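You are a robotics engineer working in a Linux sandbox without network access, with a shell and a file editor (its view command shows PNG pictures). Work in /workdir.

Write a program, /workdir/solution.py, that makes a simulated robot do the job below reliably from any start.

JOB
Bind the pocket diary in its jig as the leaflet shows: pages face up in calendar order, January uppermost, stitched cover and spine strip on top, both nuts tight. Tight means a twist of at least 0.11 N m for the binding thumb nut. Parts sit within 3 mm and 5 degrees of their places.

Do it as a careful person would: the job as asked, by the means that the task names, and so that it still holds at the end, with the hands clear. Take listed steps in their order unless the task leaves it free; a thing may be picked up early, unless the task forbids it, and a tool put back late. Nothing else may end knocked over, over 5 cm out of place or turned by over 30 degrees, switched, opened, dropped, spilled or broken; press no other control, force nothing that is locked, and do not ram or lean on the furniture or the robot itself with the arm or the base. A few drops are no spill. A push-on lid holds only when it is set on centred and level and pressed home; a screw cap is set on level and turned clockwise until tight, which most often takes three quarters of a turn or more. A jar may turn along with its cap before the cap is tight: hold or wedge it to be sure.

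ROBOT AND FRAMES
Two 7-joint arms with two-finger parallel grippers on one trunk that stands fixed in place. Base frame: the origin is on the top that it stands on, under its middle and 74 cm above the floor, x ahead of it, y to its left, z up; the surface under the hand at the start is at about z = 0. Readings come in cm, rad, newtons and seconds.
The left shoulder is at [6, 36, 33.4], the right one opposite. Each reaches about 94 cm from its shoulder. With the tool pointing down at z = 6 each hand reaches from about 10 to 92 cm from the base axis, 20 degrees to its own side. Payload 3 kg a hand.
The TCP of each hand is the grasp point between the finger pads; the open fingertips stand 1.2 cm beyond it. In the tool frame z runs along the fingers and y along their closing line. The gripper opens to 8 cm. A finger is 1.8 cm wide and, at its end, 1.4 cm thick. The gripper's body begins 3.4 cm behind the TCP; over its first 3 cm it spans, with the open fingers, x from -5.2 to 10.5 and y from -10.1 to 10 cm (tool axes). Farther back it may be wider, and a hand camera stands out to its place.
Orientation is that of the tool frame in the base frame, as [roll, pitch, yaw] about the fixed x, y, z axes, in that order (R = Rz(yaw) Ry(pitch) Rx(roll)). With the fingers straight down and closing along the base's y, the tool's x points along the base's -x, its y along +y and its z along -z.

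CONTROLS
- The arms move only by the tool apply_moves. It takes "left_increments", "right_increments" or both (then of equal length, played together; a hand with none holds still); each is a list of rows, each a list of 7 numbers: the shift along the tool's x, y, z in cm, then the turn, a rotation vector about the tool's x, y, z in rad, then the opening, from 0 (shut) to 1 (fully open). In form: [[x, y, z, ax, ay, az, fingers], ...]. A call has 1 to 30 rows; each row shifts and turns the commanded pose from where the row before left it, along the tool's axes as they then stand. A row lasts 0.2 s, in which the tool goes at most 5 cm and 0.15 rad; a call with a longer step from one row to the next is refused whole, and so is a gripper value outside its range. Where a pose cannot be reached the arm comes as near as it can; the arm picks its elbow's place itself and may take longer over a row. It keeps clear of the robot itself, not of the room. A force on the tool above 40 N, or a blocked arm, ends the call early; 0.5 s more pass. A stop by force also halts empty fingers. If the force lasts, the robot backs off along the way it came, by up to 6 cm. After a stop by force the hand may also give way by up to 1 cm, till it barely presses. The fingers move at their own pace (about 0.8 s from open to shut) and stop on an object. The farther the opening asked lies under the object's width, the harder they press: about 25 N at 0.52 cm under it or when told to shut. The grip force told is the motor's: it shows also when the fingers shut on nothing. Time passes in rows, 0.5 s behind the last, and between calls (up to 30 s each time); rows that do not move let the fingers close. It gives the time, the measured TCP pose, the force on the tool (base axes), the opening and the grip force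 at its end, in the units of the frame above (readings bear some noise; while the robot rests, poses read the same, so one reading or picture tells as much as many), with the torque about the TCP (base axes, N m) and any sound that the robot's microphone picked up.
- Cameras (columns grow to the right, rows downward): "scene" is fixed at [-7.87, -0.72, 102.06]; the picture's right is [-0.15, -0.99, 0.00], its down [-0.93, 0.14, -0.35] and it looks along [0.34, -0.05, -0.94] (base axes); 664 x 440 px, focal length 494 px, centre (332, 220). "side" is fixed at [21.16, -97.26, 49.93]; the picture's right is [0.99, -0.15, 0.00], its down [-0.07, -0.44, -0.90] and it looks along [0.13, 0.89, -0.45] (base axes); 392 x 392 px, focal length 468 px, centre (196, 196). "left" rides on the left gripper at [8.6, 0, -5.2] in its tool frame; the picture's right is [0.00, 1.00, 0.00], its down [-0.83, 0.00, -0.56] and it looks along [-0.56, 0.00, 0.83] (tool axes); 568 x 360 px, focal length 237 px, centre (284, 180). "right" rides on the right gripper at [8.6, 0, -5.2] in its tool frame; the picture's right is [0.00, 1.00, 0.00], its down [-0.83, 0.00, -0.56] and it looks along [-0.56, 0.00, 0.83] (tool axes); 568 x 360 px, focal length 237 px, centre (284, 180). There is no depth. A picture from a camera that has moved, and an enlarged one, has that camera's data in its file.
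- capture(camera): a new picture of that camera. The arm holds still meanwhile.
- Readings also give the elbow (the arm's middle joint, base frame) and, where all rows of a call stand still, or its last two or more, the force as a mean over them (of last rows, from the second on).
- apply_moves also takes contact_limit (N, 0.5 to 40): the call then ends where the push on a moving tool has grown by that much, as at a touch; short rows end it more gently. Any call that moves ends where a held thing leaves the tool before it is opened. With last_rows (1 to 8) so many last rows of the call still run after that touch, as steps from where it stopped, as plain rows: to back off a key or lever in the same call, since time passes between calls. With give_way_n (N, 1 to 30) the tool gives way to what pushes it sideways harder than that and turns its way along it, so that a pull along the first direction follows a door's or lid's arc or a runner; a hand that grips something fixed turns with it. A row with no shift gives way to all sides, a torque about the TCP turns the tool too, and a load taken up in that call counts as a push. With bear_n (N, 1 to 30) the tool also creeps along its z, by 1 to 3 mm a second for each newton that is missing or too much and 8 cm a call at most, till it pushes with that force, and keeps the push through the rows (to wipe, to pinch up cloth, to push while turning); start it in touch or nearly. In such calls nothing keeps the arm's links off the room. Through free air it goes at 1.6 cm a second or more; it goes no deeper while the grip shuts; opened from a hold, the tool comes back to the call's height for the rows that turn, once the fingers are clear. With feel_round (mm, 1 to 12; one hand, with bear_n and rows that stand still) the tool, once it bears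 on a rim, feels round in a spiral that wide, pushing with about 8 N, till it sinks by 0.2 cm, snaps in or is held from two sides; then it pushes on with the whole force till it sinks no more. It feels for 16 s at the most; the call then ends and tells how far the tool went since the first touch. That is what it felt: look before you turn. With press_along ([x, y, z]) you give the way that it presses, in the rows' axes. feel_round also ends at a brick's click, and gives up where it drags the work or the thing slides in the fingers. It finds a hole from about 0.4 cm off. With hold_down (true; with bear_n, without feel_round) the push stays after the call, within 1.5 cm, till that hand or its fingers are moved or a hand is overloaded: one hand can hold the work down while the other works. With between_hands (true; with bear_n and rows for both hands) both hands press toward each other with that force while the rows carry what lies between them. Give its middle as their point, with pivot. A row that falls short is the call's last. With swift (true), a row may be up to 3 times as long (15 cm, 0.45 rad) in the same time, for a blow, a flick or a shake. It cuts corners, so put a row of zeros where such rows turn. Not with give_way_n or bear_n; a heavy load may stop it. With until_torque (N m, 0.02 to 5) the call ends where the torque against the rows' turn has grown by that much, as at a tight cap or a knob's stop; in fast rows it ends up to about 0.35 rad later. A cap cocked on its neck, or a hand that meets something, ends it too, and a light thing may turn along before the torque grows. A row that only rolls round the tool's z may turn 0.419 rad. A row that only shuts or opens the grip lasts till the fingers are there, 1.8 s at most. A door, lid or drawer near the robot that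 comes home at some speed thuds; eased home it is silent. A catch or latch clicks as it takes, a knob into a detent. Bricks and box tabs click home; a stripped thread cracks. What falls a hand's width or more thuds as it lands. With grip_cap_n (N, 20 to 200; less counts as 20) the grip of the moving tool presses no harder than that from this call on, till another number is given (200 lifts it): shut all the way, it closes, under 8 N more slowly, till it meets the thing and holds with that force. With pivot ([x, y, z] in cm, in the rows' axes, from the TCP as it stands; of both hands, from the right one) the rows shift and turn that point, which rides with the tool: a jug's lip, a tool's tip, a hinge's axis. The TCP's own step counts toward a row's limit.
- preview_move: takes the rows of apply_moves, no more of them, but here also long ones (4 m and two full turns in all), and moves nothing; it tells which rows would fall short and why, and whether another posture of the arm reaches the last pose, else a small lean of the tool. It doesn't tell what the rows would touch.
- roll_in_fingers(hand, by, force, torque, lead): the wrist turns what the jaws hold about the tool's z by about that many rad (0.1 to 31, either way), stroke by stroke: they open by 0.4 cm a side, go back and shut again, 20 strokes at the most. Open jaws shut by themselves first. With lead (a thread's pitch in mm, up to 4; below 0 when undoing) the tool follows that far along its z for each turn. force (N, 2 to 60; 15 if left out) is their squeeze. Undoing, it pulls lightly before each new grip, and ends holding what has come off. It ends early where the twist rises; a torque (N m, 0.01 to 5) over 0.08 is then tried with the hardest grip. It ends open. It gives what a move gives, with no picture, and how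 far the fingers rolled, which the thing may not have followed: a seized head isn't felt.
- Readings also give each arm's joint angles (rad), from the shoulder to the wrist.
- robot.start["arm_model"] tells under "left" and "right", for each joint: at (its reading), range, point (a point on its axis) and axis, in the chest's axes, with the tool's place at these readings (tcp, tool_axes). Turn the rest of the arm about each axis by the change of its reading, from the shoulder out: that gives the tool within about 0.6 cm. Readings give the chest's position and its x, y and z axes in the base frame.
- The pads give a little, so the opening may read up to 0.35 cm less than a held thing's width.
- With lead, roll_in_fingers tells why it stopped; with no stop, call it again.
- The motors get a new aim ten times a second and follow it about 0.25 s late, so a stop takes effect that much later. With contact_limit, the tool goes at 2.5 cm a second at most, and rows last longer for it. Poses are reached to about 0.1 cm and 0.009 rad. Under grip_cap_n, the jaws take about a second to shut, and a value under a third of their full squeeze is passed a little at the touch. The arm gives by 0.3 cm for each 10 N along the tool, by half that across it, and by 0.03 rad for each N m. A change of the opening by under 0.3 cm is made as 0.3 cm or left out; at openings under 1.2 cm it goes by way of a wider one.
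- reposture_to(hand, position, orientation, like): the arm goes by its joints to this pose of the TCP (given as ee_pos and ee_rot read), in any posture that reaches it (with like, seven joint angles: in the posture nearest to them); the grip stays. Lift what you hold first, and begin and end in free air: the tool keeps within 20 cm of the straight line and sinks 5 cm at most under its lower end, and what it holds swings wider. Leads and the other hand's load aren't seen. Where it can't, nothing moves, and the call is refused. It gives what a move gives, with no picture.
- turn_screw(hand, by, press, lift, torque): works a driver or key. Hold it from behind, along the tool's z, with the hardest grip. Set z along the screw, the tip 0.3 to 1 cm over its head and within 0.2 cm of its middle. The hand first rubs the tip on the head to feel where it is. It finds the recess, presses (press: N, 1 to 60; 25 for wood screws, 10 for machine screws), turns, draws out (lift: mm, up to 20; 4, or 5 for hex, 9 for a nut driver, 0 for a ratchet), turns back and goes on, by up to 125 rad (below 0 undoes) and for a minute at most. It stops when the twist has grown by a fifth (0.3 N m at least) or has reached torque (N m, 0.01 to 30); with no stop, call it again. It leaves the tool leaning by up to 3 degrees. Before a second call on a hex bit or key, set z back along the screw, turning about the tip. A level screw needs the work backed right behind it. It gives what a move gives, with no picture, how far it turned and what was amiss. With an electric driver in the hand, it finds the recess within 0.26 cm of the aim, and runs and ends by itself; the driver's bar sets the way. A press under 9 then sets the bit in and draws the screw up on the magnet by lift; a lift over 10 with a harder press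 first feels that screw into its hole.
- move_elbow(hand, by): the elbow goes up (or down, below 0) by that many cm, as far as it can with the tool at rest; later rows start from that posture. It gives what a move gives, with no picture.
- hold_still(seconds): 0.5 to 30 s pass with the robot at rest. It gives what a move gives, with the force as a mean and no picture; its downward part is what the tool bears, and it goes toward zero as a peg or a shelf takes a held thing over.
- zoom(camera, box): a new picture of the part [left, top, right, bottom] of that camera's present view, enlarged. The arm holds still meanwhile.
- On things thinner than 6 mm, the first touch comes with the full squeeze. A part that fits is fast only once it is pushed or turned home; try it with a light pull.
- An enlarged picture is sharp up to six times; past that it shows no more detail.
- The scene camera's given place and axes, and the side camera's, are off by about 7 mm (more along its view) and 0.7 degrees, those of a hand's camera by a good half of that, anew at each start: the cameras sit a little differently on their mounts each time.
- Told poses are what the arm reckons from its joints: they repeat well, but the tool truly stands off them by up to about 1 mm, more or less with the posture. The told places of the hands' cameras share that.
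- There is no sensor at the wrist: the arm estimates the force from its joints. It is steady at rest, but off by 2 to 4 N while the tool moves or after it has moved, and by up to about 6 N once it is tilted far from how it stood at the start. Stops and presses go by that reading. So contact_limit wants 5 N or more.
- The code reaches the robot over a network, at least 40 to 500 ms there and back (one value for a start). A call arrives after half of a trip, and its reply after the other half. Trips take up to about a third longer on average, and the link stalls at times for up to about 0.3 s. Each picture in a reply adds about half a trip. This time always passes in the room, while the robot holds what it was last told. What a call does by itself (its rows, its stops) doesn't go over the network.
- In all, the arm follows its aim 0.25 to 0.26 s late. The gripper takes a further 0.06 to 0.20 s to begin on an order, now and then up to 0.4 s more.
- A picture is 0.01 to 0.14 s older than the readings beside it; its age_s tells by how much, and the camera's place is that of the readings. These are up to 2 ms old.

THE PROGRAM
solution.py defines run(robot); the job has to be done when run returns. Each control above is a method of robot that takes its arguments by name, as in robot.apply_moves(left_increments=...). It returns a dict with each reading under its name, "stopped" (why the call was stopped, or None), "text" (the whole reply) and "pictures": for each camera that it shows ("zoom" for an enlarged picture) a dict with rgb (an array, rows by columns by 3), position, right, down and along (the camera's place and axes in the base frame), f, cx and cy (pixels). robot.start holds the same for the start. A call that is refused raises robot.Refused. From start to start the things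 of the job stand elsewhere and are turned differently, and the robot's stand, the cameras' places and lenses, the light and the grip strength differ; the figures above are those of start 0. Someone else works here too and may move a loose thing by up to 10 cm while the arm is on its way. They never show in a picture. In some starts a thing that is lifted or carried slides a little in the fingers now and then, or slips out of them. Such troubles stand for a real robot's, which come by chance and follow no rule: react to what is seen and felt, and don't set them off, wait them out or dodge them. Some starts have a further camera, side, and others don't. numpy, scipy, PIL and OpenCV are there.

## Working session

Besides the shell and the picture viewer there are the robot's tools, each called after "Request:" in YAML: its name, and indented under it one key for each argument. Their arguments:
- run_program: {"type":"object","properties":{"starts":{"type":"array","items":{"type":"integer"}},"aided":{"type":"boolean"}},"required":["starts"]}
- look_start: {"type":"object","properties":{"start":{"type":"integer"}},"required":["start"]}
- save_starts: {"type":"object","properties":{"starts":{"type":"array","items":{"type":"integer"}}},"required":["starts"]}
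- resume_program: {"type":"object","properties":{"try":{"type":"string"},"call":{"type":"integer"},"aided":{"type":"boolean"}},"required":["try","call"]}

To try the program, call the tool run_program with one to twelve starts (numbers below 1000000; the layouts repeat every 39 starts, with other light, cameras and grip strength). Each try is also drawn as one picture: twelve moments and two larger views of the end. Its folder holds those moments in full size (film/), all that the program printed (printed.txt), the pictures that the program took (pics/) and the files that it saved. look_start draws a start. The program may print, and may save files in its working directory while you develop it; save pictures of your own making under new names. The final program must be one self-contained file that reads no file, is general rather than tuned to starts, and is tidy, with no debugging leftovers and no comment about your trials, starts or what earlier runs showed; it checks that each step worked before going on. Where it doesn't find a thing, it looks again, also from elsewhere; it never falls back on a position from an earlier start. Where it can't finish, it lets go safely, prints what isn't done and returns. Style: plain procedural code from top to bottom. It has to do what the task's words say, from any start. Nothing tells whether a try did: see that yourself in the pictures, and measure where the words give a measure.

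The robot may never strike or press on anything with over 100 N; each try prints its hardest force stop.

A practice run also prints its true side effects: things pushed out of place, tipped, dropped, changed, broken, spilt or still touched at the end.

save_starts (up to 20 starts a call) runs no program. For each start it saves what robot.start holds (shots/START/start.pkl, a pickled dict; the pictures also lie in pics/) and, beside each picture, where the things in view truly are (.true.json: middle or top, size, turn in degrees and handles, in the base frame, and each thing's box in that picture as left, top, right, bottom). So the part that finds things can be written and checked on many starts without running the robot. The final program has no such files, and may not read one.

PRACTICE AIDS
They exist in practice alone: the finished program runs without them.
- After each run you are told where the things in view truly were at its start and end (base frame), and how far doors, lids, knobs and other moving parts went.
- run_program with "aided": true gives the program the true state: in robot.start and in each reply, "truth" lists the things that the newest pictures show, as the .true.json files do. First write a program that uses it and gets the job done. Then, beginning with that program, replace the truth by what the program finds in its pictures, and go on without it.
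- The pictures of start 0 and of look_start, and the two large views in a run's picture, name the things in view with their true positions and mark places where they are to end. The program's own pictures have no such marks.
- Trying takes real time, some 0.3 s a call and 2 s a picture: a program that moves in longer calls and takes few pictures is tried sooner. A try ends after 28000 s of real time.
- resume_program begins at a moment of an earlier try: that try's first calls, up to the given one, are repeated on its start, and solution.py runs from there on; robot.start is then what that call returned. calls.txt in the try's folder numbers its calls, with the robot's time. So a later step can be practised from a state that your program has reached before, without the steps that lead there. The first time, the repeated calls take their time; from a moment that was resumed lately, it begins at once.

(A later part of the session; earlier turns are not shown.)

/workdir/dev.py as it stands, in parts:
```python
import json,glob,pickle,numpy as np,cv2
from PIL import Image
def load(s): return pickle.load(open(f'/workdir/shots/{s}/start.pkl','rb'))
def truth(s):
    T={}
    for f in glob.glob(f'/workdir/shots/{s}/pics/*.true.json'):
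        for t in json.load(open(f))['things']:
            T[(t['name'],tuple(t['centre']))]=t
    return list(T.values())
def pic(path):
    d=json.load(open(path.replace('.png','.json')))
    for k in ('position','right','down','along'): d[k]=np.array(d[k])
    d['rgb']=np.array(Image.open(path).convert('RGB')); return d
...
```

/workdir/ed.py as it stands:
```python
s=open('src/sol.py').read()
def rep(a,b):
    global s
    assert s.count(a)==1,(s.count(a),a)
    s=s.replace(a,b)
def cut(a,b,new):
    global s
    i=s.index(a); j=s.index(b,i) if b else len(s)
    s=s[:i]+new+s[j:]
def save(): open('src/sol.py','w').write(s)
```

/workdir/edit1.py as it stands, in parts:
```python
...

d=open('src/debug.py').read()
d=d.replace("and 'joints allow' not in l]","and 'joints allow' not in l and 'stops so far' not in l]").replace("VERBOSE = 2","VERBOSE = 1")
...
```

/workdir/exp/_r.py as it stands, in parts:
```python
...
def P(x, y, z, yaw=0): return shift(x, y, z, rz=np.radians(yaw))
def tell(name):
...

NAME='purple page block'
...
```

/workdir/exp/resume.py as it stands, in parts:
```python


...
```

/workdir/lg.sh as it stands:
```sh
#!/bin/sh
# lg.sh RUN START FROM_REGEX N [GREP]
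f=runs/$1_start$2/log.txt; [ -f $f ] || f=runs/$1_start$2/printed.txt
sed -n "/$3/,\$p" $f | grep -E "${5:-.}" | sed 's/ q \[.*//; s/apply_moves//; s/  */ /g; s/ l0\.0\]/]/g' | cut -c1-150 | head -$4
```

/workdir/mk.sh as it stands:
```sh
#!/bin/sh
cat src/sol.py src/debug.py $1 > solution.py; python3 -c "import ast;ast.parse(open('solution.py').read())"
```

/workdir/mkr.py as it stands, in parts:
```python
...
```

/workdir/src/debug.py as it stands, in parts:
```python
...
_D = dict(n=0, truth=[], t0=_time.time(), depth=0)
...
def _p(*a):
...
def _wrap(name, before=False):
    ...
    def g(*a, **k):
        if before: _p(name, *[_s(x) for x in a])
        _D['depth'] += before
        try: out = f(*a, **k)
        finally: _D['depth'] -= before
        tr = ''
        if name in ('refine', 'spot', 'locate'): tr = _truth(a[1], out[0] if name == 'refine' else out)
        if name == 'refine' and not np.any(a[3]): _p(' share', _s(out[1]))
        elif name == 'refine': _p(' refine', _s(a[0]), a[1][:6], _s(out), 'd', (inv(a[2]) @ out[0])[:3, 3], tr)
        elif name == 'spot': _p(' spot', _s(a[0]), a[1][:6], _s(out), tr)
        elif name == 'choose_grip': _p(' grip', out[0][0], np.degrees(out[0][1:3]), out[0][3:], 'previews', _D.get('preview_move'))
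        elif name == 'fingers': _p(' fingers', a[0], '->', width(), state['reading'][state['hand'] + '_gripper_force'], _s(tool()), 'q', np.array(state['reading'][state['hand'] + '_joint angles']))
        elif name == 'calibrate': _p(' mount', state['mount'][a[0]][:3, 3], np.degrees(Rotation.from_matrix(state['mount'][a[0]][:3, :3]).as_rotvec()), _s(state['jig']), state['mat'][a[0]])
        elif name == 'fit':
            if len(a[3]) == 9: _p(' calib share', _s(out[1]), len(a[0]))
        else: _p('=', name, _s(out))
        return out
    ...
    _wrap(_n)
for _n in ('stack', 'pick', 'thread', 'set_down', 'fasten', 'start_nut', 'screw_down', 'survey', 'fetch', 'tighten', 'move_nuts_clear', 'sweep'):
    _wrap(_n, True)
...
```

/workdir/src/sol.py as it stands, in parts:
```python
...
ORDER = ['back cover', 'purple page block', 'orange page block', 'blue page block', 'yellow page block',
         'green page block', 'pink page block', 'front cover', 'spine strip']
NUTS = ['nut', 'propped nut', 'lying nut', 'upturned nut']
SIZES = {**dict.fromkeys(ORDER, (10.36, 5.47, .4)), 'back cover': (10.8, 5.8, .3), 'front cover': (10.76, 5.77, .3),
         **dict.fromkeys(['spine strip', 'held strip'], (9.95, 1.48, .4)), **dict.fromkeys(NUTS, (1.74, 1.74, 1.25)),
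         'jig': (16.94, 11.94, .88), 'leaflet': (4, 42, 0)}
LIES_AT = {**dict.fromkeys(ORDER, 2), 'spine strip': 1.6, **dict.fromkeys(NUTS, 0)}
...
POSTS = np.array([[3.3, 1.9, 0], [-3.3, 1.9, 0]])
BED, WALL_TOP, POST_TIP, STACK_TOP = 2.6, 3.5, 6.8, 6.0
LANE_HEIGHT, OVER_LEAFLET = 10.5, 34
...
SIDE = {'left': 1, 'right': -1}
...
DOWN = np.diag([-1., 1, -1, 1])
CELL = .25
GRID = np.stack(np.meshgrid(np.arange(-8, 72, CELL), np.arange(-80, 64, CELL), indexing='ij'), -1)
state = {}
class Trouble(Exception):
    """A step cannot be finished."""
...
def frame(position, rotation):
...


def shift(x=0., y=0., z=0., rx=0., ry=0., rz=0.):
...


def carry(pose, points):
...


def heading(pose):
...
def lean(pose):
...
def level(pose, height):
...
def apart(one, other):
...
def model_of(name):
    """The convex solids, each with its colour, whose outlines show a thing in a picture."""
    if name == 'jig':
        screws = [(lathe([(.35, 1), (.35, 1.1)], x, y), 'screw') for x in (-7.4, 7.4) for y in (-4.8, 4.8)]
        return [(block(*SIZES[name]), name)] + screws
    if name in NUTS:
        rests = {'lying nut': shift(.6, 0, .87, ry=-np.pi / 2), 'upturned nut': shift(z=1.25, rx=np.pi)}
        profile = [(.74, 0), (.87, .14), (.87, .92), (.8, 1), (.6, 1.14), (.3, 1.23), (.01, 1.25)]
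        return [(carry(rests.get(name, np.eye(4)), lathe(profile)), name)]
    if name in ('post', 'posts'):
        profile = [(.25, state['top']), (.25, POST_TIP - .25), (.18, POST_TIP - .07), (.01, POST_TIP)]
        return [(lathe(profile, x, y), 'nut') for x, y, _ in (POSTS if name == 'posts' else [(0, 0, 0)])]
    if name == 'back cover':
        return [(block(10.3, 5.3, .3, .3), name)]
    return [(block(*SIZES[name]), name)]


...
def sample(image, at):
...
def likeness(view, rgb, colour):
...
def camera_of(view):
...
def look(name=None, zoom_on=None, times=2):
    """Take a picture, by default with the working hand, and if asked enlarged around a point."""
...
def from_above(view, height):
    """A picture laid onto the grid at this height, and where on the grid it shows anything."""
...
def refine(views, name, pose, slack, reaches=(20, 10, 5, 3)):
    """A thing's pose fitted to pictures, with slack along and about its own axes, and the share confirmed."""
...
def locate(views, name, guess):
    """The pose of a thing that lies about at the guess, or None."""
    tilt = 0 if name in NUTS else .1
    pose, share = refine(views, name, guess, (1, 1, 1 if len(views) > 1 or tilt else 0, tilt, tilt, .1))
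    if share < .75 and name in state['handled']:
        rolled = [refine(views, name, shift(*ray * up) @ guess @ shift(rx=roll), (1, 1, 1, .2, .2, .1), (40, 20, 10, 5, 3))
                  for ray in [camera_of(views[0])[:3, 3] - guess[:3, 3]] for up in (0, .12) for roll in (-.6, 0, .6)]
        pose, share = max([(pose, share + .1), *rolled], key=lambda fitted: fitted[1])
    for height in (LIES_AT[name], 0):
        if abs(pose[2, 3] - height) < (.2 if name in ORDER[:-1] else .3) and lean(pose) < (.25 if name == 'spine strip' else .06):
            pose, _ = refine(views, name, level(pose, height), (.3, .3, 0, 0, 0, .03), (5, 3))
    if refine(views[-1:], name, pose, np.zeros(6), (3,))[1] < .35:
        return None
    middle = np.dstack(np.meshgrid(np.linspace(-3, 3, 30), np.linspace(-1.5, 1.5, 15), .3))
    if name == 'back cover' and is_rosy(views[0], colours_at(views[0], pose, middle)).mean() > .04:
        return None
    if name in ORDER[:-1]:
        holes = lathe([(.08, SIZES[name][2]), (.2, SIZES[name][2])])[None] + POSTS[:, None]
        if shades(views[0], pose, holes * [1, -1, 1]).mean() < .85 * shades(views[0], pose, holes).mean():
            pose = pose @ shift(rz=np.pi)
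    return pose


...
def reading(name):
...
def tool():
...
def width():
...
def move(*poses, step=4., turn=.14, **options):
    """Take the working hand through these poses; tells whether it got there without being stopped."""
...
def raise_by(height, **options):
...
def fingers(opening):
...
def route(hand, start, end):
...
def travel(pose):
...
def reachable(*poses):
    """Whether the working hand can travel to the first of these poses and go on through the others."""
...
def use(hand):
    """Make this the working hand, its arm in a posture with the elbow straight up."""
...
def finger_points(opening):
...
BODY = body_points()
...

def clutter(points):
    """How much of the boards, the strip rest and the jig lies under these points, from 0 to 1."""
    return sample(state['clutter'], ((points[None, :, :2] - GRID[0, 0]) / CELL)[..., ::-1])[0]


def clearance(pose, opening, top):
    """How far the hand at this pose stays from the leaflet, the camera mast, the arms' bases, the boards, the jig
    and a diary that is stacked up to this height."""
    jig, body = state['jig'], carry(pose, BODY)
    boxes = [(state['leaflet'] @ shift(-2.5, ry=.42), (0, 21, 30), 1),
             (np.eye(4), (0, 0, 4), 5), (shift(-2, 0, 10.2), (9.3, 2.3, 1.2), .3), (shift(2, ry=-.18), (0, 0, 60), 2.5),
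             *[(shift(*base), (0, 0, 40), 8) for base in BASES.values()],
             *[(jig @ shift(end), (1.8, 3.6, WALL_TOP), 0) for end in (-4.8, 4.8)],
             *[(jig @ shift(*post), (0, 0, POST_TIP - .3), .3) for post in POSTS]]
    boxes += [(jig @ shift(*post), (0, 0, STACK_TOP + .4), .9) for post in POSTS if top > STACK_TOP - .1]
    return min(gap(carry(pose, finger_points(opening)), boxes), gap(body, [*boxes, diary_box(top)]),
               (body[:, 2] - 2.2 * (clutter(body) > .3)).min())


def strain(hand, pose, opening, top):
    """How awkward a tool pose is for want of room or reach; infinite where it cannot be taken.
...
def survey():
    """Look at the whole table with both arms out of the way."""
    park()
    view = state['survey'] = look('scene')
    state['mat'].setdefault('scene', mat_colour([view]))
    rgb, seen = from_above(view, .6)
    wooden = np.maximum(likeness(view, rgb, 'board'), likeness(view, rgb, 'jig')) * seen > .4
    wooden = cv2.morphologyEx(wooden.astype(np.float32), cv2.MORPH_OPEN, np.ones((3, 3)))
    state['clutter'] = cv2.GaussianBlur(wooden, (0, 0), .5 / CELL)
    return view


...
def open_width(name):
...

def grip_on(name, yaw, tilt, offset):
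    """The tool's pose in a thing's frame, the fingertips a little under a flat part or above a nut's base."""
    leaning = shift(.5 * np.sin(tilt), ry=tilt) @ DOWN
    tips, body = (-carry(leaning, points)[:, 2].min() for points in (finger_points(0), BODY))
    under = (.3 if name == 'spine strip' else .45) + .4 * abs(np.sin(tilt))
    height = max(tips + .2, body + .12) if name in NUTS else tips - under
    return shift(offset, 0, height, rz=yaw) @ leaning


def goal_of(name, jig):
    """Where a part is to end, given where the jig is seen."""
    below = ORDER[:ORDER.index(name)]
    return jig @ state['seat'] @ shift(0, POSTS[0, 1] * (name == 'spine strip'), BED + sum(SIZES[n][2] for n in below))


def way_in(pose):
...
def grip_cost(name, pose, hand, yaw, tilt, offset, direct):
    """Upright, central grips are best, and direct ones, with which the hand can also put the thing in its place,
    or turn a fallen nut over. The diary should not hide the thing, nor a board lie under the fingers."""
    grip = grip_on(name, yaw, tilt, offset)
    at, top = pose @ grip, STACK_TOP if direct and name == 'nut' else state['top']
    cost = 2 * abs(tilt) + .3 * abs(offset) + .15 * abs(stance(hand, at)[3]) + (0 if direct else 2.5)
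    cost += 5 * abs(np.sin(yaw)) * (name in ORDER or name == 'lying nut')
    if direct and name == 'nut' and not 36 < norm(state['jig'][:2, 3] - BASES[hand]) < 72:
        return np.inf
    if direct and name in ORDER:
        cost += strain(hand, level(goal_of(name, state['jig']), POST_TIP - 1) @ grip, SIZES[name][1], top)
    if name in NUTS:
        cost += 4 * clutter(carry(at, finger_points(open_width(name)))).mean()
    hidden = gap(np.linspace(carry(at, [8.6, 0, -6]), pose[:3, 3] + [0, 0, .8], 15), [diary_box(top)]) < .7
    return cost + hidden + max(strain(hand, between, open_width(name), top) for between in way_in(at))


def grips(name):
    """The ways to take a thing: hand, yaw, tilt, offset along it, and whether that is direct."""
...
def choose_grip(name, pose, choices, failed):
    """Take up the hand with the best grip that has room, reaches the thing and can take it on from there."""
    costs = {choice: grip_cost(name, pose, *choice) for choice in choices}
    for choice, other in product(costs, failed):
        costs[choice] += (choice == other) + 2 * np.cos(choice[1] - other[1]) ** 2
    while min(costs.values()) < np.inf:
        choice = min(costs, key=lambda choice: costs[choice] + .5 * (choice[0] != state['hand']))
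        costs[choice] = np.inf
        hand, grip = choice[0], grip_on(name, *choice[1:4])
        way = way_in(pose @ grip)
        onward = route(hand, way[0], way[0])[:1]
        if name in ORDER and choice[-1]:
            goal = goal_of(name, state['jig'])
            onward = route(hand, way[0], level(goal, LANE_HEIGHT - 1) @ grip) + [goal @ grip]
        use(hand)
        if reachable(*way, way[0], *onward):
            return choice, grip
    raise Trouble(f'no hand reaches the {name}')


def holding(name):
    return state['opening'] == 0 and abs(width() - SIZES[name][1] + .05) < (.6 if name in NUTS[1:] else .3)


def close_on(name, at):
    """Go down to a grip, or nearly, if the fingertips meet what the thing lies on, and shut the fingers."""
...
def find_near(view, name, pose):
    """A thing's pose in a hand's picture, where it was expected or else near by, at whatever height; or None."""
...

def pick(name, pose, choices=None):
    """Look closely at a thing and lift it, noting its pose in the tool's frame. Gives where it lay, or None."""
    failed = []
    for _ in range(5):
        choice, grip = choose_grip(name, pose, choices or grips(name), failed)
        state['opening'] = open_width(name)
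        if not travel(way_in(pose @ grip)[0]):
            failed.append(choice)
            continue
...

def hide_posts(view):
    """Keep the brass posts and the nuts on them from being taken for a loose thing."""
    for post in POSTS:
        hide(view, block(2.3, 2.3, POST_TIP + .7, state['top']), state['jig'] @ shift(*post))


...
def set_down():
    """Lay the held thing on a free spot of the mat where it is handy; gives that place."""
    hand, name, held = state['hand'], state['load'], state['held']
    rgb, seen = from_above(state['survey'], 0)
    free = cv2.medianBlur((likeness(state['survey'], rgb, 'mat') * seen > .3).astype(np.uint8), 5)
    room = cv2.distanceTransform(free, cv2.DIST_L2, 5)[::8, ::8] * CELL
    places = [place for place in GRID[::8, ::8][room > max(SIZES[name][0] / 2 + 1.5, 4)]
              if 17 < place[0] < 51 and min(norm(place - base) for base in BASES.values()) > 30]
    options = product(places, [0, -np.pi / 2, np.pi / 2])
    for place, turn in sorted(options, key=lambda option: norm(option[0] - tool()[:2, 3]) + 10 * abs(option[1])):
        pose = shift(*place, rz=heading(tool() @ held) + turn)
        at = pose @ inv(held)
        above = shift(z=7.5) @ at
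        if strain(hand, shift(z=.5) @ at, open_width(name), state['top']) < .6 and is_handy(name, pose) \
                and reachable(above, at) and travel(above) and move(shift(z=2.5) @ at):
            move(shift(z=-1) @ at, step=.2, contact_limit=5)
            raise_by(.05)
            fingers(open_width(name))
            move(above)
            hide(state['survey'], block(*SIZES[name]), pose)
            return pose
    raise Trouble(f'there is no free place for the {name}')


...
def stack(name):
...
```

```bash
cd /workdir && python3 - <<'EOF'
exec(open('ed.py').read())
rep("""    if share < .75 and name in state['handled']:
        rolled = [refine(views, name, shift(*ray * up) @ guess @ shift(rx=roll), (1, 1, 1, .2, .2, .1), (40, 20, 10, 5, 3))
                  for ray in [camera_of(views[0])[:3, 3] - guess[:3, 3]] for up in (0, .12) for roll in (-.6, 0, .6)]
        pose, share = max([(pose, share + .1), *rolled], key=lambda fitted: fitted[1])
""","""    if share < .75 and name in ORDER[:-1]:
        ray = camera_of(views[0])[:3, 3] - guess[:3, 3]
        others = [shift(*ray * nearer) @ guess @ shift(rx=roll) for nearer in (0, .12) for roll in (-.6, 0, .6)]
        fits = [refine(views, name, other, (1, 1, 1, .2, .2, .1), (40, 20, 10, 5, 3)) for other in others]
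        pose, _ = max([(pose, share + .1), *fits], key=lambda fitted: fitted[1])
""")
rep("""def clutter(points):
    \"\"\"How much of the boards, the strip rest and the jig lies under these points, from 0 to 1.\"\"\"
    return sample(state['clutter'], ((points[None, :, :2] - GRID[0, 0]) / CELL)[..., ::-1])[0]
""","""def beneath(kind, points):
    \"\"\"How much 'wood' (boards, strip rest and jig) or bare 'mat' the survey shows under points, from 0 to 1.\"\"\"
    return sample(state['maps'][kind], ((points[None, :, :2] - GRID[0, 0]) / CELL)[..., ::-1])[0]
""")
s=s.replace("clutter(body)","beneath('wood', body)").replace("clutter(carry(","beneath('wood', carry(")
rep("""    state['clutter'] = cv2.GaussianBlur(wooden, (0, 0), .5 / CELL)
""","""    rgb, seen = from_above(view, 0)
    bare = cv2.medianBlur((likeness(view, rgb, 'mat') * seen > .3).astype(np.float32), 5)
    state['maps'] = {'wood': cv2.GaussianBlur(wooden, (0, 0), .5 / CELL), 'mat': bare}
""")
rep("""    rgb, seen = from_above(state['survey'], 0)
    free = cv2.medianBlur((likeness(state['survey'], rgb, 'mat') * seen > .3).astype(np.uint8), 5)
    room =""","""    free = (state['maps']['mat'] * from_above(state['survey'], 0)[1] > .5).astype(np.uint8)
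    room =""")
rep("""*[(jig @ shift(*post), (0, 0, POST_TIP - .3), .3) for post in POSTS]]""",
    """*[(jig @ shift(*post), (0, 0, POST_TIP - .3), .3) for post in POSTS if top > BED]]""")
cut("def grip_on(","def goal_of(",'''def is_astray(name, pose):
    """Whether a flat part lies neither level on its rest nor on the mat, so that anything may be under it."""
    return name in ORDER and min(abs(pose[2, 3] - height) for height in (0, LIES_AT[name])) + lean(pose) > .005


def grip_on(name, yaw, tilt, offset, shallow=False):
    """The tool's pose in a thing's frame. The fingertips reach a little under a flat part unless the grip is
    shallow, and they stay above a nut's base."""
    leaning = shift(.5 * np.sin(tilt), ry=tilt) @ DOWN
    tips, body = (-carry(leaning, points)[:, 2].min() for points in (finger_points(0), BODY))
    under = -.05 if shallow else (.3 if name == 'spine strip' else .45) + .4 * abs(np.sin(tilt))
    height = max(tips + .2, body + .12) if name in NUTS else tips - under
    return shift(offset, 0, height, rz=yaw) @ leaning


def grip_at(name, pose, choice):
    return pose @ grip_on(name, *choice[1:4], is_astray(name, pose))


''')
rep("    grip = grip_on(name, yaw, tilt, offset)\n","    grip = grip_on(name, yaw, tilt, offset, is_astray(name, pose))\n")
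rep("""    if name in NUTS:
        cost += 4 * beneath('wood', carry(at, finger_points(open_width(name)))).mean()
""","""    tips = carry(at, finger_points(open_width(name)))
    if name in NUTS:
        cost += 4 * beneath('wood', tips).mean()
    elif is_astray(name, pose) and pose[2, 3] < 2.2:
        cost += 8 * (1 - beneath('wood', tips) - beneath('mat', tips)).clip(0).mean()
""")
rep("nor a board lie under the fingers.","nor anything lie under the fingers.")
rep('''can take it on from there."""
    costs =''','''can take it on from there.
    Gives that grip, or None."""
    costs =''')
rep("""        hand, grip = choice[0], grip_on(name, *choice[1:4])
        way = way_in(pose @ grip)
""","""        hand, way = choice[0], way_in(grip_at(name, pose, choice))
""")
rep("""            goal = goal_of(name, state['jig'])
            onward = route(""","""            goal, grip = goal_of(name, state['jig']), inv(pose) @ way[-1]
            onward = route(""")
rep("""            return choice, grip
    raise Trouble(f'no hand reaches the {name}')
""","""            return choice
    return None
""")
rep("""    return state['opening'] == 0 and abs(width() - SIZES[name][1] + .05) < (.6 if name in NUTS[1:] else .3)
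""","""    play_in_width = .6 if name in NUTS[1:] else .2 if name in ORDER[:-1] else .3
    return state['opening'] == 0 and abs(width() - SIZES[name][1] + .05) < play_in_width
""".replace('play_in_width','leeway'))
cut("def pick(","def hide_posts(",'''def hindrance(name, pose, way):
    """How much a part that is drawn this way over the table has to cross, and how much would be round it then."""
    half = np.divide(SIZES[name][:2], 2)
    spread = np.array([[x, y, 0] for x in np.linspace(-1, 1, 11) for y in np.linspace(-1, 1, 7)])
    crossed = np.vstack([carry(pose, spread * [*half, 0]) + way * part for part in np.linspace(0, 1, 12)])
    around = carry(pose, spread * [*half + [.5, 2], 0]) + way
    crossing, ending = ((1 - beneath('mat', points) - .7 * beneath('wood', points)).clip(0) * np.any(abs(carry(inv(pose), points)[:, :2]) > half + .5, 1)
                        for points in (crossed, around))
    walls = np.all(abs(carry(inv(state['jig']), crossed)[:, :2]) < [6.6, 3.6], 1)
    return 25 * ending.mean() + norm(way) * (.5 * crossing.mean() + walls.mean() + .03)


def plan_drag(name, pose):
    """Take up a hand that has room to draw a fallen part to the bare mat. Gives its first and last pose."""
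    flat, middle = level(pose, 0), carry(pose, [0, 0, SIZES[name][2]])
    ways = [(flat @ shift(rz=turn))[:3, 0] * far for turn in np.radians(range(0, 360, 15)) for far in range(4, 23, 3)]
    yaws, tilts = ([0, 180], [0]) if name == 'back cover' else (range(0, 360, 30), [0, -12, 15, -20, 28])
    for way in sorted(ways, key=lambda way: hindrance(name, flat, way))[:40]:
        path = np.linspace(middle, middle + way, 5)
        path[:, 2] = np.interp(range(5), [0, 3], [middle[2], SIZES[name][2]])
        plans = []
        for hand, yaw, tilt in product(SIDE, np.radians(yaws), np.radians(tilts)):
            poses = [shift(*point, rz=heading(flat)) @ grip_on(name, yaw, tilt, 0, True) for point in path]
            plans.append((max(strain(hand, at, 0, state['top']) for at in poses) + 2 * abs(tilt), hand, poses))
        for cost, hand, poses in sorted(plans, key=lambda plan: plan[0])[:4]:
            if cost < 2:
                use(hand)
                if reachable(shift(z=7) @ poses[0], *poses, shift(z=7) @ poses[-1]):
                    return poses[0], way
    raise Trouble(f'no hand reaches the {name}')


def drag_clear(name, pose):
    """Press the shut fingertips on a fallen part and draw it to the bare mat while it follows. Gives where it lies."""
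    survey()
    start, way = plan_drag(name, pose)
    state['opening'] = 0
    if travel(shift(z=7) @ start) and move(shift(z=1.5) @ start, contact_limit=8):
        move(shift(z=-2) @ start, step=.2, contact_limit=5)
        strokes = int(norm(way) / 4) + 1
        for _ in range(strokes):
            expected = shift(*way / strokes) @ pose
            moved = move(shift(*way / strokes) @ tool(), step=.5, bear_n=5, contact_limit=15)
            pose = locate([look()], name, expected)
            if pose is None or not moved or norm((pose - tool())[:2, 3]) > 3:
                break
    raise_by(LANE_HEIGHT - tool()[2, 3])
    return level(expected, 0) if pose is None else pose


def pick(name, pose, choices=None):
    """Look closely at a thing and lift it, noting its pose in the tool's frame. Gives where it lay, or None.
    A flat part that is wedged in among other things is drawn clear first."""
    failed = []
    for _ in range(8):
        wedged = is_astray(name, pose) and (len(failed) > 1 or abs(pose[2, 1]) > .12 and pose[2, 3] < BED)
        choice = None if wedged else choose_grip(name, pose, choices or grips(name), failed)
        if choice is None:
            if name in NUTS or choices:
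                raise Trouble(f'no hand reaches the {name}')
            pose, failed = drag_clear(name, pose), []
            continue
        state['opening'] = open_width(name)
        if not travel(way_in(grip_at(name, pose, choice))[0]):
            failed.append(choice)
            continue
        views = [look()]
        if name in NUTS:
            hide_posts(views[0])
        planned, pose = pose, find_near(views[0], name, pose)
        if pose is None:
            return None
        if apart(pose, planned) > 2 or np.cos(heading(pose) - heading(planned)) < .95 \\
                or is_astray(name, pose) and norm((pose - planned)[2] * [5, 5, 0, 1]) > .6:
            continue
        move(way_in(grip_at(name, pose, choice))[1], contact_limit=8)
        views.append(look())
        planned, pose = pose, locate(views, name, pose)
        if pose is None:
            pose = planned
        elif close_on(name, grip_at(name, pose, choice)):
            lay = pose
            if name in ORDER:
                squared = pose @ shift(choice[3], rz=np.arctan(np.tan(choice[1]))) @ shift(-choice[3])
                lay, _ = refine([look()], name, squared, (.3, .3, 0, 0, 0, .05))
            state.update(load=name, held=inv(tool()) @ lay, direct=choice[-1])
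            raise_by(1)
            move(way_in(grip_at(name, pose, choice))[0])
            if holding(name):
                return lay
        failed.append(choice)
        fingers(open_width(name))
        move(way_in(grip_at(name, pose, choice))[0])
        name = 'propped nut' if name in NUTS else name
    return None


''')
rep("""    state['opening'] = 0
    if travel(shift(z=7) @ start) and""","""    state['opening'], expected = 0, pose
    if travel(shift(z=7) @ start) and""")
save()
s=open('src/debug.py').read()
rep("elif name == 'choose_grip': _p(' grip', out[0][0], np.degrees(out[0][1:3]), out[0][3:], 'previews', _D.get('preview_move'))",
    "elif name == 'choose_grip': _p(' grip', *([out[0], np.degrees(out[1:3]), out[3:]] if out else ['None']), 'previews', _D.get('preview_move'))")
rep("'move_nuts_clear', 'sweep'):","'move_nuts_clear', 'sweep', 'drag_clear', 'plan_drag'):")
open('src/debug.py','w').write(s)
EOF
grep -n "clutter" src/sol.py; cat > exp/d2.py <<'EOF'
def body():
    survey(); tell(NAME)
    try:
        stack(NAME); print('SEATED')
    except Trouble as t: print(t)
    tell(NAME)
EOF
python3 mkr.py 060 243 0 exp/d2.py
```

```text
runs/060_start243 call 81 purple page block left
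```

Request:
resume_program:
  try: "060_start243"
  call: 81
  aided: true

```text
start 243: the program ran to its end; ended at 432 s after 120 calls; force stops 0; side effects: none; picture: runs/063_start243/film.png
truly, at the start (base frame, cm): back cover middle [37.1, 17.1, 4.1], turned -88.0 degrees; purple page block middle [25.5, -19.2, 2.2], turned -89.0 degrees; orange page block middle [22.9, 25.6, 2.2], turned -88.0 degrees; blue page block middle [39.2, -10.0, 2.2], turned -89.0 degrees; yellow page block middle [23.3, 16.6, 2.2], turned -88.0 degrees; green page block middle [39.3, -19.0, 2.2], turned -89.0 degrees; pink page block middle [36.7, 26.1, 2.2], turned -88.0 degrees; stitched front cover middle [25.4, -10.2, 2.2], turned -89.0 degrees; spine strip middle [36.6, -28.0, 1.8], turned -90.0 degrees; binding thumb nut middle [37.0, -35.1, 0.6], turned -135.0 degrees; binding thumb nut middle [14.8, -4.3, 0.6], turned 107.0 degrees; leaflet middle [59.5, 3.0, 13.3], turned -93.0 degrees; gathering board middle [32.4, -14.6, 1.0], turned -89.0 degrees
truly, at the end (base frame, cm): back cover middle [31.6, 5.0, 4.7], turned -90.0 degrees; purple page block middle [31.5, 5.0, 3.1], turned -90.0 degrees; orange page block middle [22.9, 25.6, 2.2], turned -88.0 degrees; blue page block middle [39.1, -9.8, 2.2], turned -91.0 degrees; yellow page block middle [23.3, 16.6, 2.2], turned -88.0 degrees; green page block middle [39.0, -18.8, 2.2], turned -91.0 degrees; pink page block middle [36.7, 26.1, 2.2], turned -88.0 degrees; stitched front cover middle [25.3, -9.6, 2.2], turned -91.0 degrees; spine strip middle [36.6, -28.0, 1.8], turned -90.0 degrees; binding thumb nut middle [37.0, -35.1, 0.6], turned -135.0 degrees; binding thumb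 nut middle [14.8, -4.3, 0.6], turned 107.0 degrees; gathering board middle [30.0, 21.3, 1.0], turned -88.0 degrees; gathering board middle [32.1, -14.2, 1.0], turned -91.0 degrees; leaflet middle [59.5, 3.0, 13.3], turned -93.0 degrees; strip rest middle [31.6, -28.0, 0.8], turned -90.0 degrees
TRUE purple page block [30.0, -1.8, 1.0] [0.0, 1.9] yaw 1.0 tilt 16
SEATED
TRUE purple page block [31.5, 5.0, 3.1] [2.9, 3.3] yaw 0.0 tilt 0
```

```bash
cd /workdir && ./lg.sh 063 243 'stack' 70 '!|grip|= |fingers|drag|bear|refine \(v[0-9,v]*\) purple'
```

```text
155s c5 grip left [0. 0.] (1.5, True) previews 1
159s c7 refine (v2) purple ([30.03 -1.81 0.61 y0.3 l13.9],1.00) d [ 0.53 -0.06 -1.39] T[30.0, -1.8] z0.0 y1 l16
159s c7 drag_clear purple page block [30.03 -1.81 0.61 y0.3 l13.9]
168s c10 = survey v3
168s c10 plan_drag purple page block [30.03 -1.81 0.61 y0.3 l13.9]
174s c12 = plan_drag ([30.08 -2.00 2.40 y120.3 l12.0],[-16. -0.09 0. ])
186s c16 ! stopped in row 9 (left hand): touch; the commanded [30.05, -2.01, 2.59] F [1.3, -0.1, 2.1] w 0.0 q 
189s c17 bear 4.22 [26.85, -2.05, 2.58] [4.4, 1.4, 3.1]
191s c18 refine (v4) purple ([26.54 -1.78 0.16 y-2.3 l15.6],0.78) d [-0.3 -0.06 -0.44] T[27.9, -2.5] z0.0 y1 l13
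191s c19 bear 4.25 [23.62, -2.16, 2.55] [3.5, 0.3, 2.2]
193s c20 refine (v5) purple ([23.39 -2.25 0.13 y-1.0 l16.1],0.48) d [ 0.07 -0.44 0.08] T[26.7, -2.9] z0.0 y0 l12
193s c20 refine (v5) purple ([25.30 -2.23 0.05 y-3.8 l15.6],0.65) d [ 1.97 -0.23 -0.35] T[26.7, -2.9] z0.0 y0 l12
193s c20 refine (v5) purple ([24.53 -1.95 -0.27 y-5.6 l18.3],0.62) d [ 1.17 -0.22 -0.47] T[26.7, -2.9] z0.0 y0 l12
193s c20 refine (v5) purple ([24.63 -1.52 -0.55 y-0.2 l29.1],0.66) d [ 1.23 -0.38 -0.78] T[26.7, -2.9] z0.0 y0 l12
193s c20 refine (v5) purple ([24.53 -1.98 -0.25 y-5.8 l18.1],0.61) d [ 0.46 1.17 -0.8 ] T[26.7, -2.9] z0.0 y0 l12
193s c20 refine (v5) purple ([24.53 -1.96 -0.25 y-5.7 l18.4],0.62) d [ 0.46 0.53 -1.33] T[26.7, -2.9] z0.0 y0 l12
193s c20 refine (v5) purple ([24.64 -1.53 -0.54 y-0.2 l28.9],0.66) d [ 0.53 -0.25 -1.92] T[26.7, -2.9] z0.0 y0 l12
193s c21 ! stopped in row 5 (left hand): touch; the commanded [22.3, -2.09, 2.59] F [-0.1, 0.6, -0.4] w 0.0 q 
193s c21 bear 4.21 [22.3, -2.09, 2.59] [-0.1, 0.6, -0.4]
194s c22 refine (v6) purple ([21.29 -1.68 -0.61 y-0.6 l29.2],0.42) d [-0.14 -0.15 0.01] T[26.2, -3.1] z0.0 y0 l12
194s c22 refine (v6) purple ([21.33 -2.59 0.27 y-1.1 l13.2],0.36) d [-0.1 -1.12 0.72] T[26.2, -3.1] z0.0 y0 l12
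194s c22 refine (v6) purple ([22.52 -1.51 -1.06 y-9.9 l25.2],0.57) d [ 1.09 -0.22 -0.47] T[26.2, -3.1] z0.0 y0 l12
194s c22 refine (v6) purple ([22.50 -1.51 -1.03 y-0.5 l64.2],0.55) d [ 1.07 -0.42 -0.25] T[26.2, -3.1] z0.0 y0 l12
194s c22 refine (v6) purple ([21.86 -3.12 0.77 y-0.8 l7.3],0.38) d [-0.25 -0.61 0.48] T[26.2, -3.1] z0.0 y0 l12
194s c22 refine (v6) purple ([21.88 -2.05 -0.23 y-0.6 l21.8],0.44) d [-0.24 0.21 -0.65] T[26.2, -3.1] z0.0 y0 l12
194s c22 refine (v6) purple ([22.34 -1.81 -0.85 y-0.4 l71.2],0.55) d [ 0.22 -0.63 -1.15] T[26.2, -3.1] z0.0 y0 l12
196s c23 = drag_clear [22.52 -1.51 -1.06 y-9.9 l25.2]
196s c23 drag_clear purple page block [22.52 -1.51 -1.06 y-9.9 l25.2]
209s c27 = survey v7
209s c27 plan_drag purple page block [22.52 -1.51 -1.06 y-9.9 l25.2]
215s c29 = plan_drag ([22.39 -1.62 0.55 y50.1],[-6.35 2.95 0. ])
219s c31 ! stopped in row 2 (left hand): touch; the commanded [22.31, -1.64, 2.63] F [1.1, 1.8, 2.8] w 0.0 q 
223s c32 = drag_clear [22.52 -1.51 -1.06 y-9.9 l25.2]
223s c32 drag_clear purple page block [22.52 -1.51 -1.06 y-9.9 l25.2]
230s c35 = survey v8
230s c35 plan_drag purple page block [22.52 -1.51 -1.06 y-9.9 l25.2]
236s c37 = plan_drag ([22.39 -1.62 0.55 y50.1],[-6.35 2.95 0. ])
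240s c39 ! stopped in row 2 (left hand): touch; the commanded [22.44, -1.66, 2.66] F [1.9, 0.0, 1.4] w 0.0 q 
244s c40 = drag_clear [22.52 -1.51 -1.06 y-9.9 l25.2]
244s c40 drag_clear purple page block [22.52 -1.51 -1.06 y-9.9 l25.2]
251s c43 = survey v9
251s c43 plan_drag purple page block [22.52 -1.51 -1.06 y-9.9 l25.2]
257s c45 = plan_drag ([22.39 -1.62 0.55 y50.1],[-6.35 2.95 0. ])
260s c47 ! stopped in row 2 (left hand): touch; the commanded [22.28, -1.71, 2.62] F [0.7, 0.2, 2.5] w 0.0 q 
265s c48 = drag_clear [22.52 -1.51 -1.06 y-9.9 l25.2]
265s c48 drag_clear purple page block [22.52 -1.51 -1.06 y-9.9 l25.2]
271s c51 = survey v10
271s c51 plan_drag purple page block [22.52 -1.51 -1.06 y-9.9 l25.2]
277s c53 = plan_drag ([22.39 -1.62 0.55 y50.1],[-6.35 2.95 0. ])
281s c55 ! stopped in row 2 (left hand): touch; the commanded [22.3, -1.74, 2.64] F [-0.1, 0.0, 3.4] w 0.0 q 
285s c56 = drag_clear [22.52 -1.51 -1.06 y-9.9 l25.2]
285s c56 drag_clear purple page block [22.52 -1.51 -1.06 y-9.9 l25.2]
292s c59 = survey v11
292s c59 plan_drag purple page block [22.52 -1.51 -1.06 y-9.9 l25.2]
299s c61 = plan_drag ([22.39 -1.62 0.55 y50.1],[-6.35 2.95 0. ])
303s c63 ! stopped in row 2 (left hand): touch; the commanded [22.32, -1.65, 2.64] F [-0.3, -0.1, 4.6] w 0.0 q 
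307s c64 = drag_clear [22.52 -1.51 -1.06 y-9.9 l25.2]
307s c64 drag_clear purple page block [22.52 -1.51 -1.06 y-9.9 l25.2]
313s c67 = survey v12
313s c67 plan_drag purple page block [22.52 -1.51 -1.06 y-9.9 l25.2]
320s c69 = plan_drag ([22.39 -1.62 0.55 y50.1],[-6.35 2.95 0. ])
324s c71 ! stopped in row 2 (left hand): touch; the commanded [22.37, -1.64, 2.67] F [-0.1, -0.3, 2.8] w 0.0 q 
328s c72 = drag_clear [22.52 -1.51 -1.06 y-9.9 l25.2]
328s c72 = pick None
335s c75 = survey v13
346s c77 grip left [0. 0.] (-3.6, False) previews 9
350s c79 refine (v14) purple ([26.34 -3.47 0.56 y0.2 l10.3],1.00) d [ 1.09 0.03 -1.44] T[26.2, -3.5] z0.0 y1 l11
350s c79 drag_clear purple page block [26.34 -3.47 0.56 y0.2 l10.3]
360s c82 = survey v15
360s c82 plan_drag purple page block [26.34 -3.47 0.56 y0.2 l10.3]
```

```bash
cd /workdir && ./lg.sh 063 243 'c82 ' 40 '!|grip|= |fingers|drag|bear' ; grep -E 'c8[6-9] .*refine|c9[0-3] .*refine' runs/063_start243/log.txt | grep -o 'c[0-9]* \|T\[.*' | paste - - | uniq; python3 rv.py 63 243 2 4 5 6 14 16
```

```text
360s c82 = survey v15
360s c82 plan_drag purple page block [26.34 -3.47 0.56 y0.2 l10.3]
366s c84 = plan_drag ([26.35 -3.54 2.20 y60.2],[-11.28 6.46 0. ])
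374s c87 ! stopped in row 9 (left hand): touch; the commanded [26.31, -3.59, 2.41] F [-0.8, 1.2, 1.8] w 0.0 q 
376s c88 bear 4.2 [23.59, -2.0, 2.6] [4.6, -2.0, 5.7]
378s c90 bear 4.31 [20.7, -0.24, 2.49] [0.7, -0.7, 0.7]
381s c92 bear 4.72 [17.91, 1.32, 2.08] [1.1, -0.8, 2.6]
385s c94 = drag_clear [21.59 -1.41 0.70 y0.1 l8.7]
402s c98 grip left [180. 0.] (-1.5, True) previews 11
418s c104 fingers 0 -> 5.4 31.0 [19.88 -1.50 1.83 y-179.9 l8.8]
418s c104 = close_on True
420s c107 = pick [21.60 -1.48 0.76 y0.2 l8.9]
420s c107 = fetch [21.60 -1.48 0.76 y0.2 l8.9]
431s c118 fingers 6.67 -> 6.7 0.0 [30.00 4.99 4.19 y179.5 l1.3]
432s c119 = thread None
432s c120 = is_seated True
432s c120 = stack None
c89 	T[24.8, -3.1] z1.0 y0 l0
c91 	T[22.6, -2.0] z0.0 y0 l10
c93 	T[21.5, -1.4] z0.0 y0 l8
```

View /workdir/view/a.png

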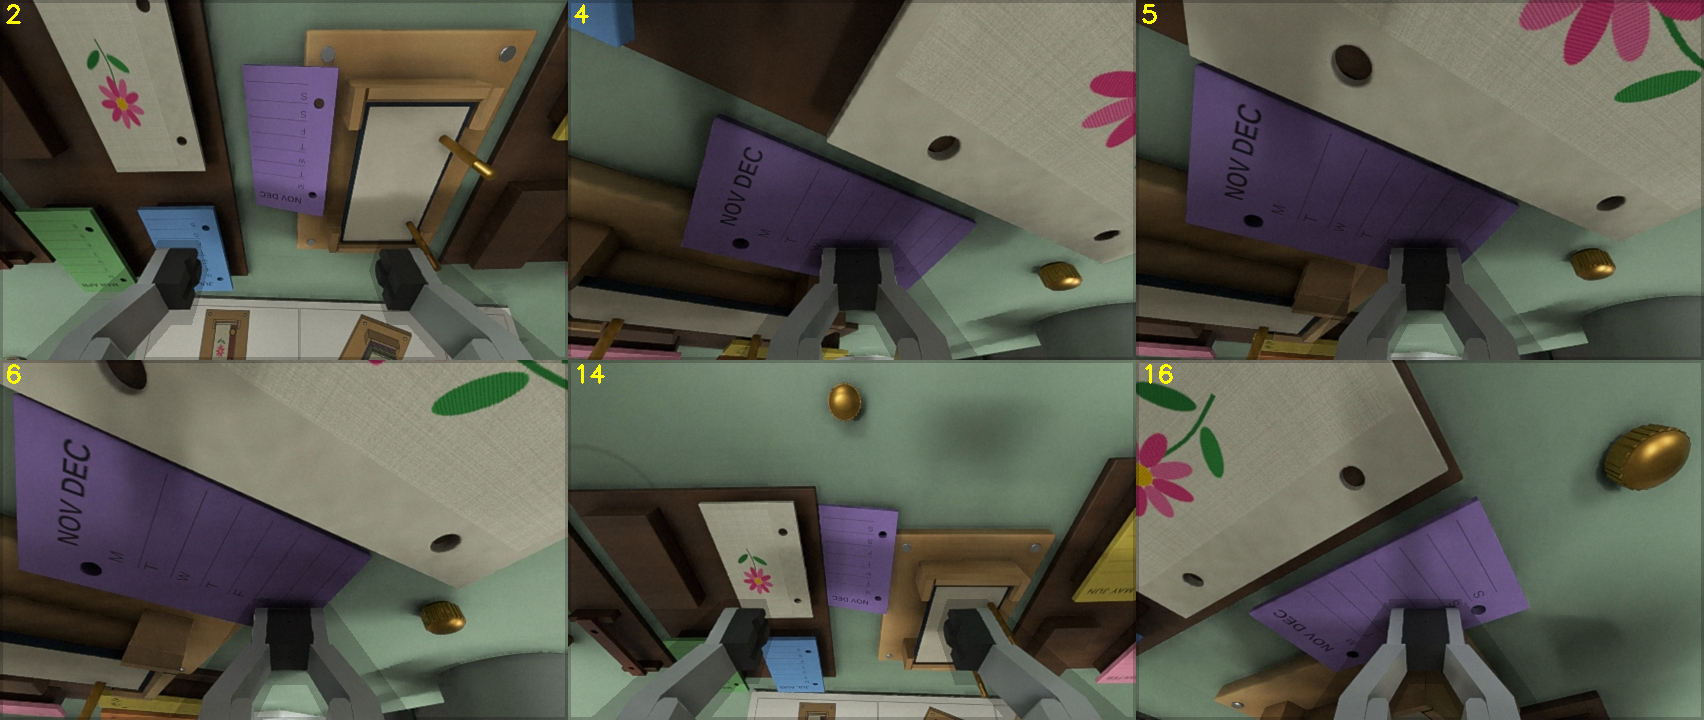

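```bash
cd /workdir && cat > exp/d3.py <<'EOF'
def true_pose():
    look(); t = [t for t in _D['truth'] if NAME in t['name']][0]
    return np.array(t['centre']), t['tilt']
def body():
    survey(); use('left'); state['opening'] = 0
    travel(P(30, -2, 10.5, 90) @ DOWN)
    sign = -1
    for force, tilt, roll, opening, step in [(5, 0, 0, 0, .5), (10, 0, 0, 0, .5), (3, 0, 0, 0, .5), (5, 0, 0, 0, 1.5), (5, -12, 0, 0, .5), (5, 0, 8, 0, .5), (5, 0, -8, 1.5, .5), (5, 0, 0, 2, .5)]:
        c, l = true_pose()
        state['opening'] = opening
        at = P(c[0] - sign * 2, c[1] - .5, c[2] + 1.6, 90) @ shift(rx=np.radians(roll)) @ shift(ry=np.radians(tilt)) @ DOWN
        move(shift(z=6) @ at); move(shift(z=1) @ at, contact_limit=8); move(shift(z=-2) @ at, step=.2, contact_limit=5)
        a = tool()
        move(shift(x=sign * 4) @ tool(), step=step, bear_n=force, contact_limit=15)
        b = tool(); f = reading('force'); raise_by(6)
        c2, l2 = true_pose()
        print(force, tilt, roll, opening, step, 'hand', (b - a)[:3, 3], 'part', c2 - c, l, l2, f)
        sign = -sign
EOF
python3 mkr.py 060 243 0 exp/d3.py
```

```text
runs/060_start243 call 81 purple page block left
```

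Request:
resume_program:
  try: "060_start243"
  call: 81
  aided: true

```text
start 243: the program ran to its end; ended at 232 s after 62 calls; force stops 2, the hardest at 40 N; side effects: none; picture: runs/064_start243/film.png
truly, at the start (base frame, cm): back cover middle [37.1, 17.1, 4.1], turned -88.0 degrees; purple page block middle [25.5, -19.2, 2.2], turned -89.0 degrees; orange page block middle [22.9, 25.6, 2.2], turned -88.0 degrees; blue page block middle [39.2, -10.0, 2.2], turned -89.0 degrees; yellow page block middle [23.3, 16.6, 2.2], turned -88.0 degrees; green page block middle [39.3, -19.0, 2.2], turned -89.0 degrees; pink page block middle [36.7, 26.1, 2.2], turned -88.0 degrees; stitched front cover middle [25.4, -10.2, 2.2], turned -89.0 degrees; spine strip middle [36.6, -28.0, 1.8], turned -90.0 degrees; binding thumb nut middle [37.0, -35.1, 0.6], turned -135.0 degrees; binding thumb nut middle [14.8, -4.3, 0.6], turned 107.0 degrees; leaflet middle [59.5, 3.0, 13.3], turned -93.0 degrees; gathering board middle [32.4, -14.6, 1.0], turned -89.0 degrees
truly, at the end (base frame, cm): back cover middle [31.6, 5.0, 4.7], turned -90.0 degrees; purple page block middle [26.6, -3.5, 0.7], turned -90.0 degrees; orange page block middle [22.9, 25.6, 2.2], turned -88.0 degrees; blue page block middle [39.2, -10.1, 2.2], turned -89.0 degrees; yellow page block middle [23.3, 16.6, 2.2], turned -88.0 degrees; green page block middle [39.4, -19.1, 2.2], turned -89.0 degrees; pink page block middle [36.7, 26.1, 2.2], turned -88.0 degrees; stitched front cover middle [25.4, -10.3, 2.2], turned -89.0 degrees; spine strip middle [36.6, -28.0, 1.8], turned -90.0 degrees; binding thumb nut middle [37.0, -35.1, 0.6], turned -135.0 degrees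; binding thumb nut middle [14.8, -4.3, 0.6], turned 107.0 degrees; gathering board middle [32.4, -14.8, 1.0], turned -89.0 degrees; strip rest middle [31.6, -28.0, 0.8], turned -90.0 degrees; gathering board middle [30.0, 21.3, 1.0], turned -88.0 degrees; leaflet middle [59.5, 3.0, 13.3], turned -93.0 degrees
5 0 0 0 0.5 hand [-3.93  0.   -0.03] part [-1.8 -0.6 -0.1] 16 14 [4.3, 1.3, 6.4]
10 0 0 0 0.5 hand [1.31 0.06 0.02] part [ 0.8 -0.2 -0.1] 14 13 [1.2, -0.7, 1.4]
3 0 0 0 0.5 hand [-3.89  0.02  0.01] part [-1.4 -0.2  0. ] 13 13 [3.1, -1.3, 5.0]
5 0 0 0 1.5 hand [0.89 0.01 0.01] part [0.2 0.  0. ] 13 13 [1.4, 0.2, 1.5]
5 -12 0 0 0.5 hand [-3.32  0.06  0.02] part [-0.9 -0.2  0. ] 13 12 [-0.1, -0.3, 0.0]
5 0 8 0 0.5 hand [ 3.07 -0.08 -0.01] part [ 1.3 -0.3 -0.1] 12 11 [1.3, 0.6, -0.4]
5 0 -8 1.5 0.5 hand [-3.85 -0.02  0.  ] part [-2.  -0.1  0. ] 11 11 [5.2, -1.0, 7.1]
5 0 0 2 0.5 hand [ 1.59 -0.03  0.  ] part [ 0.4 -0.1  0. ] 11 11 [1.6, 1.0, 1.7]
```

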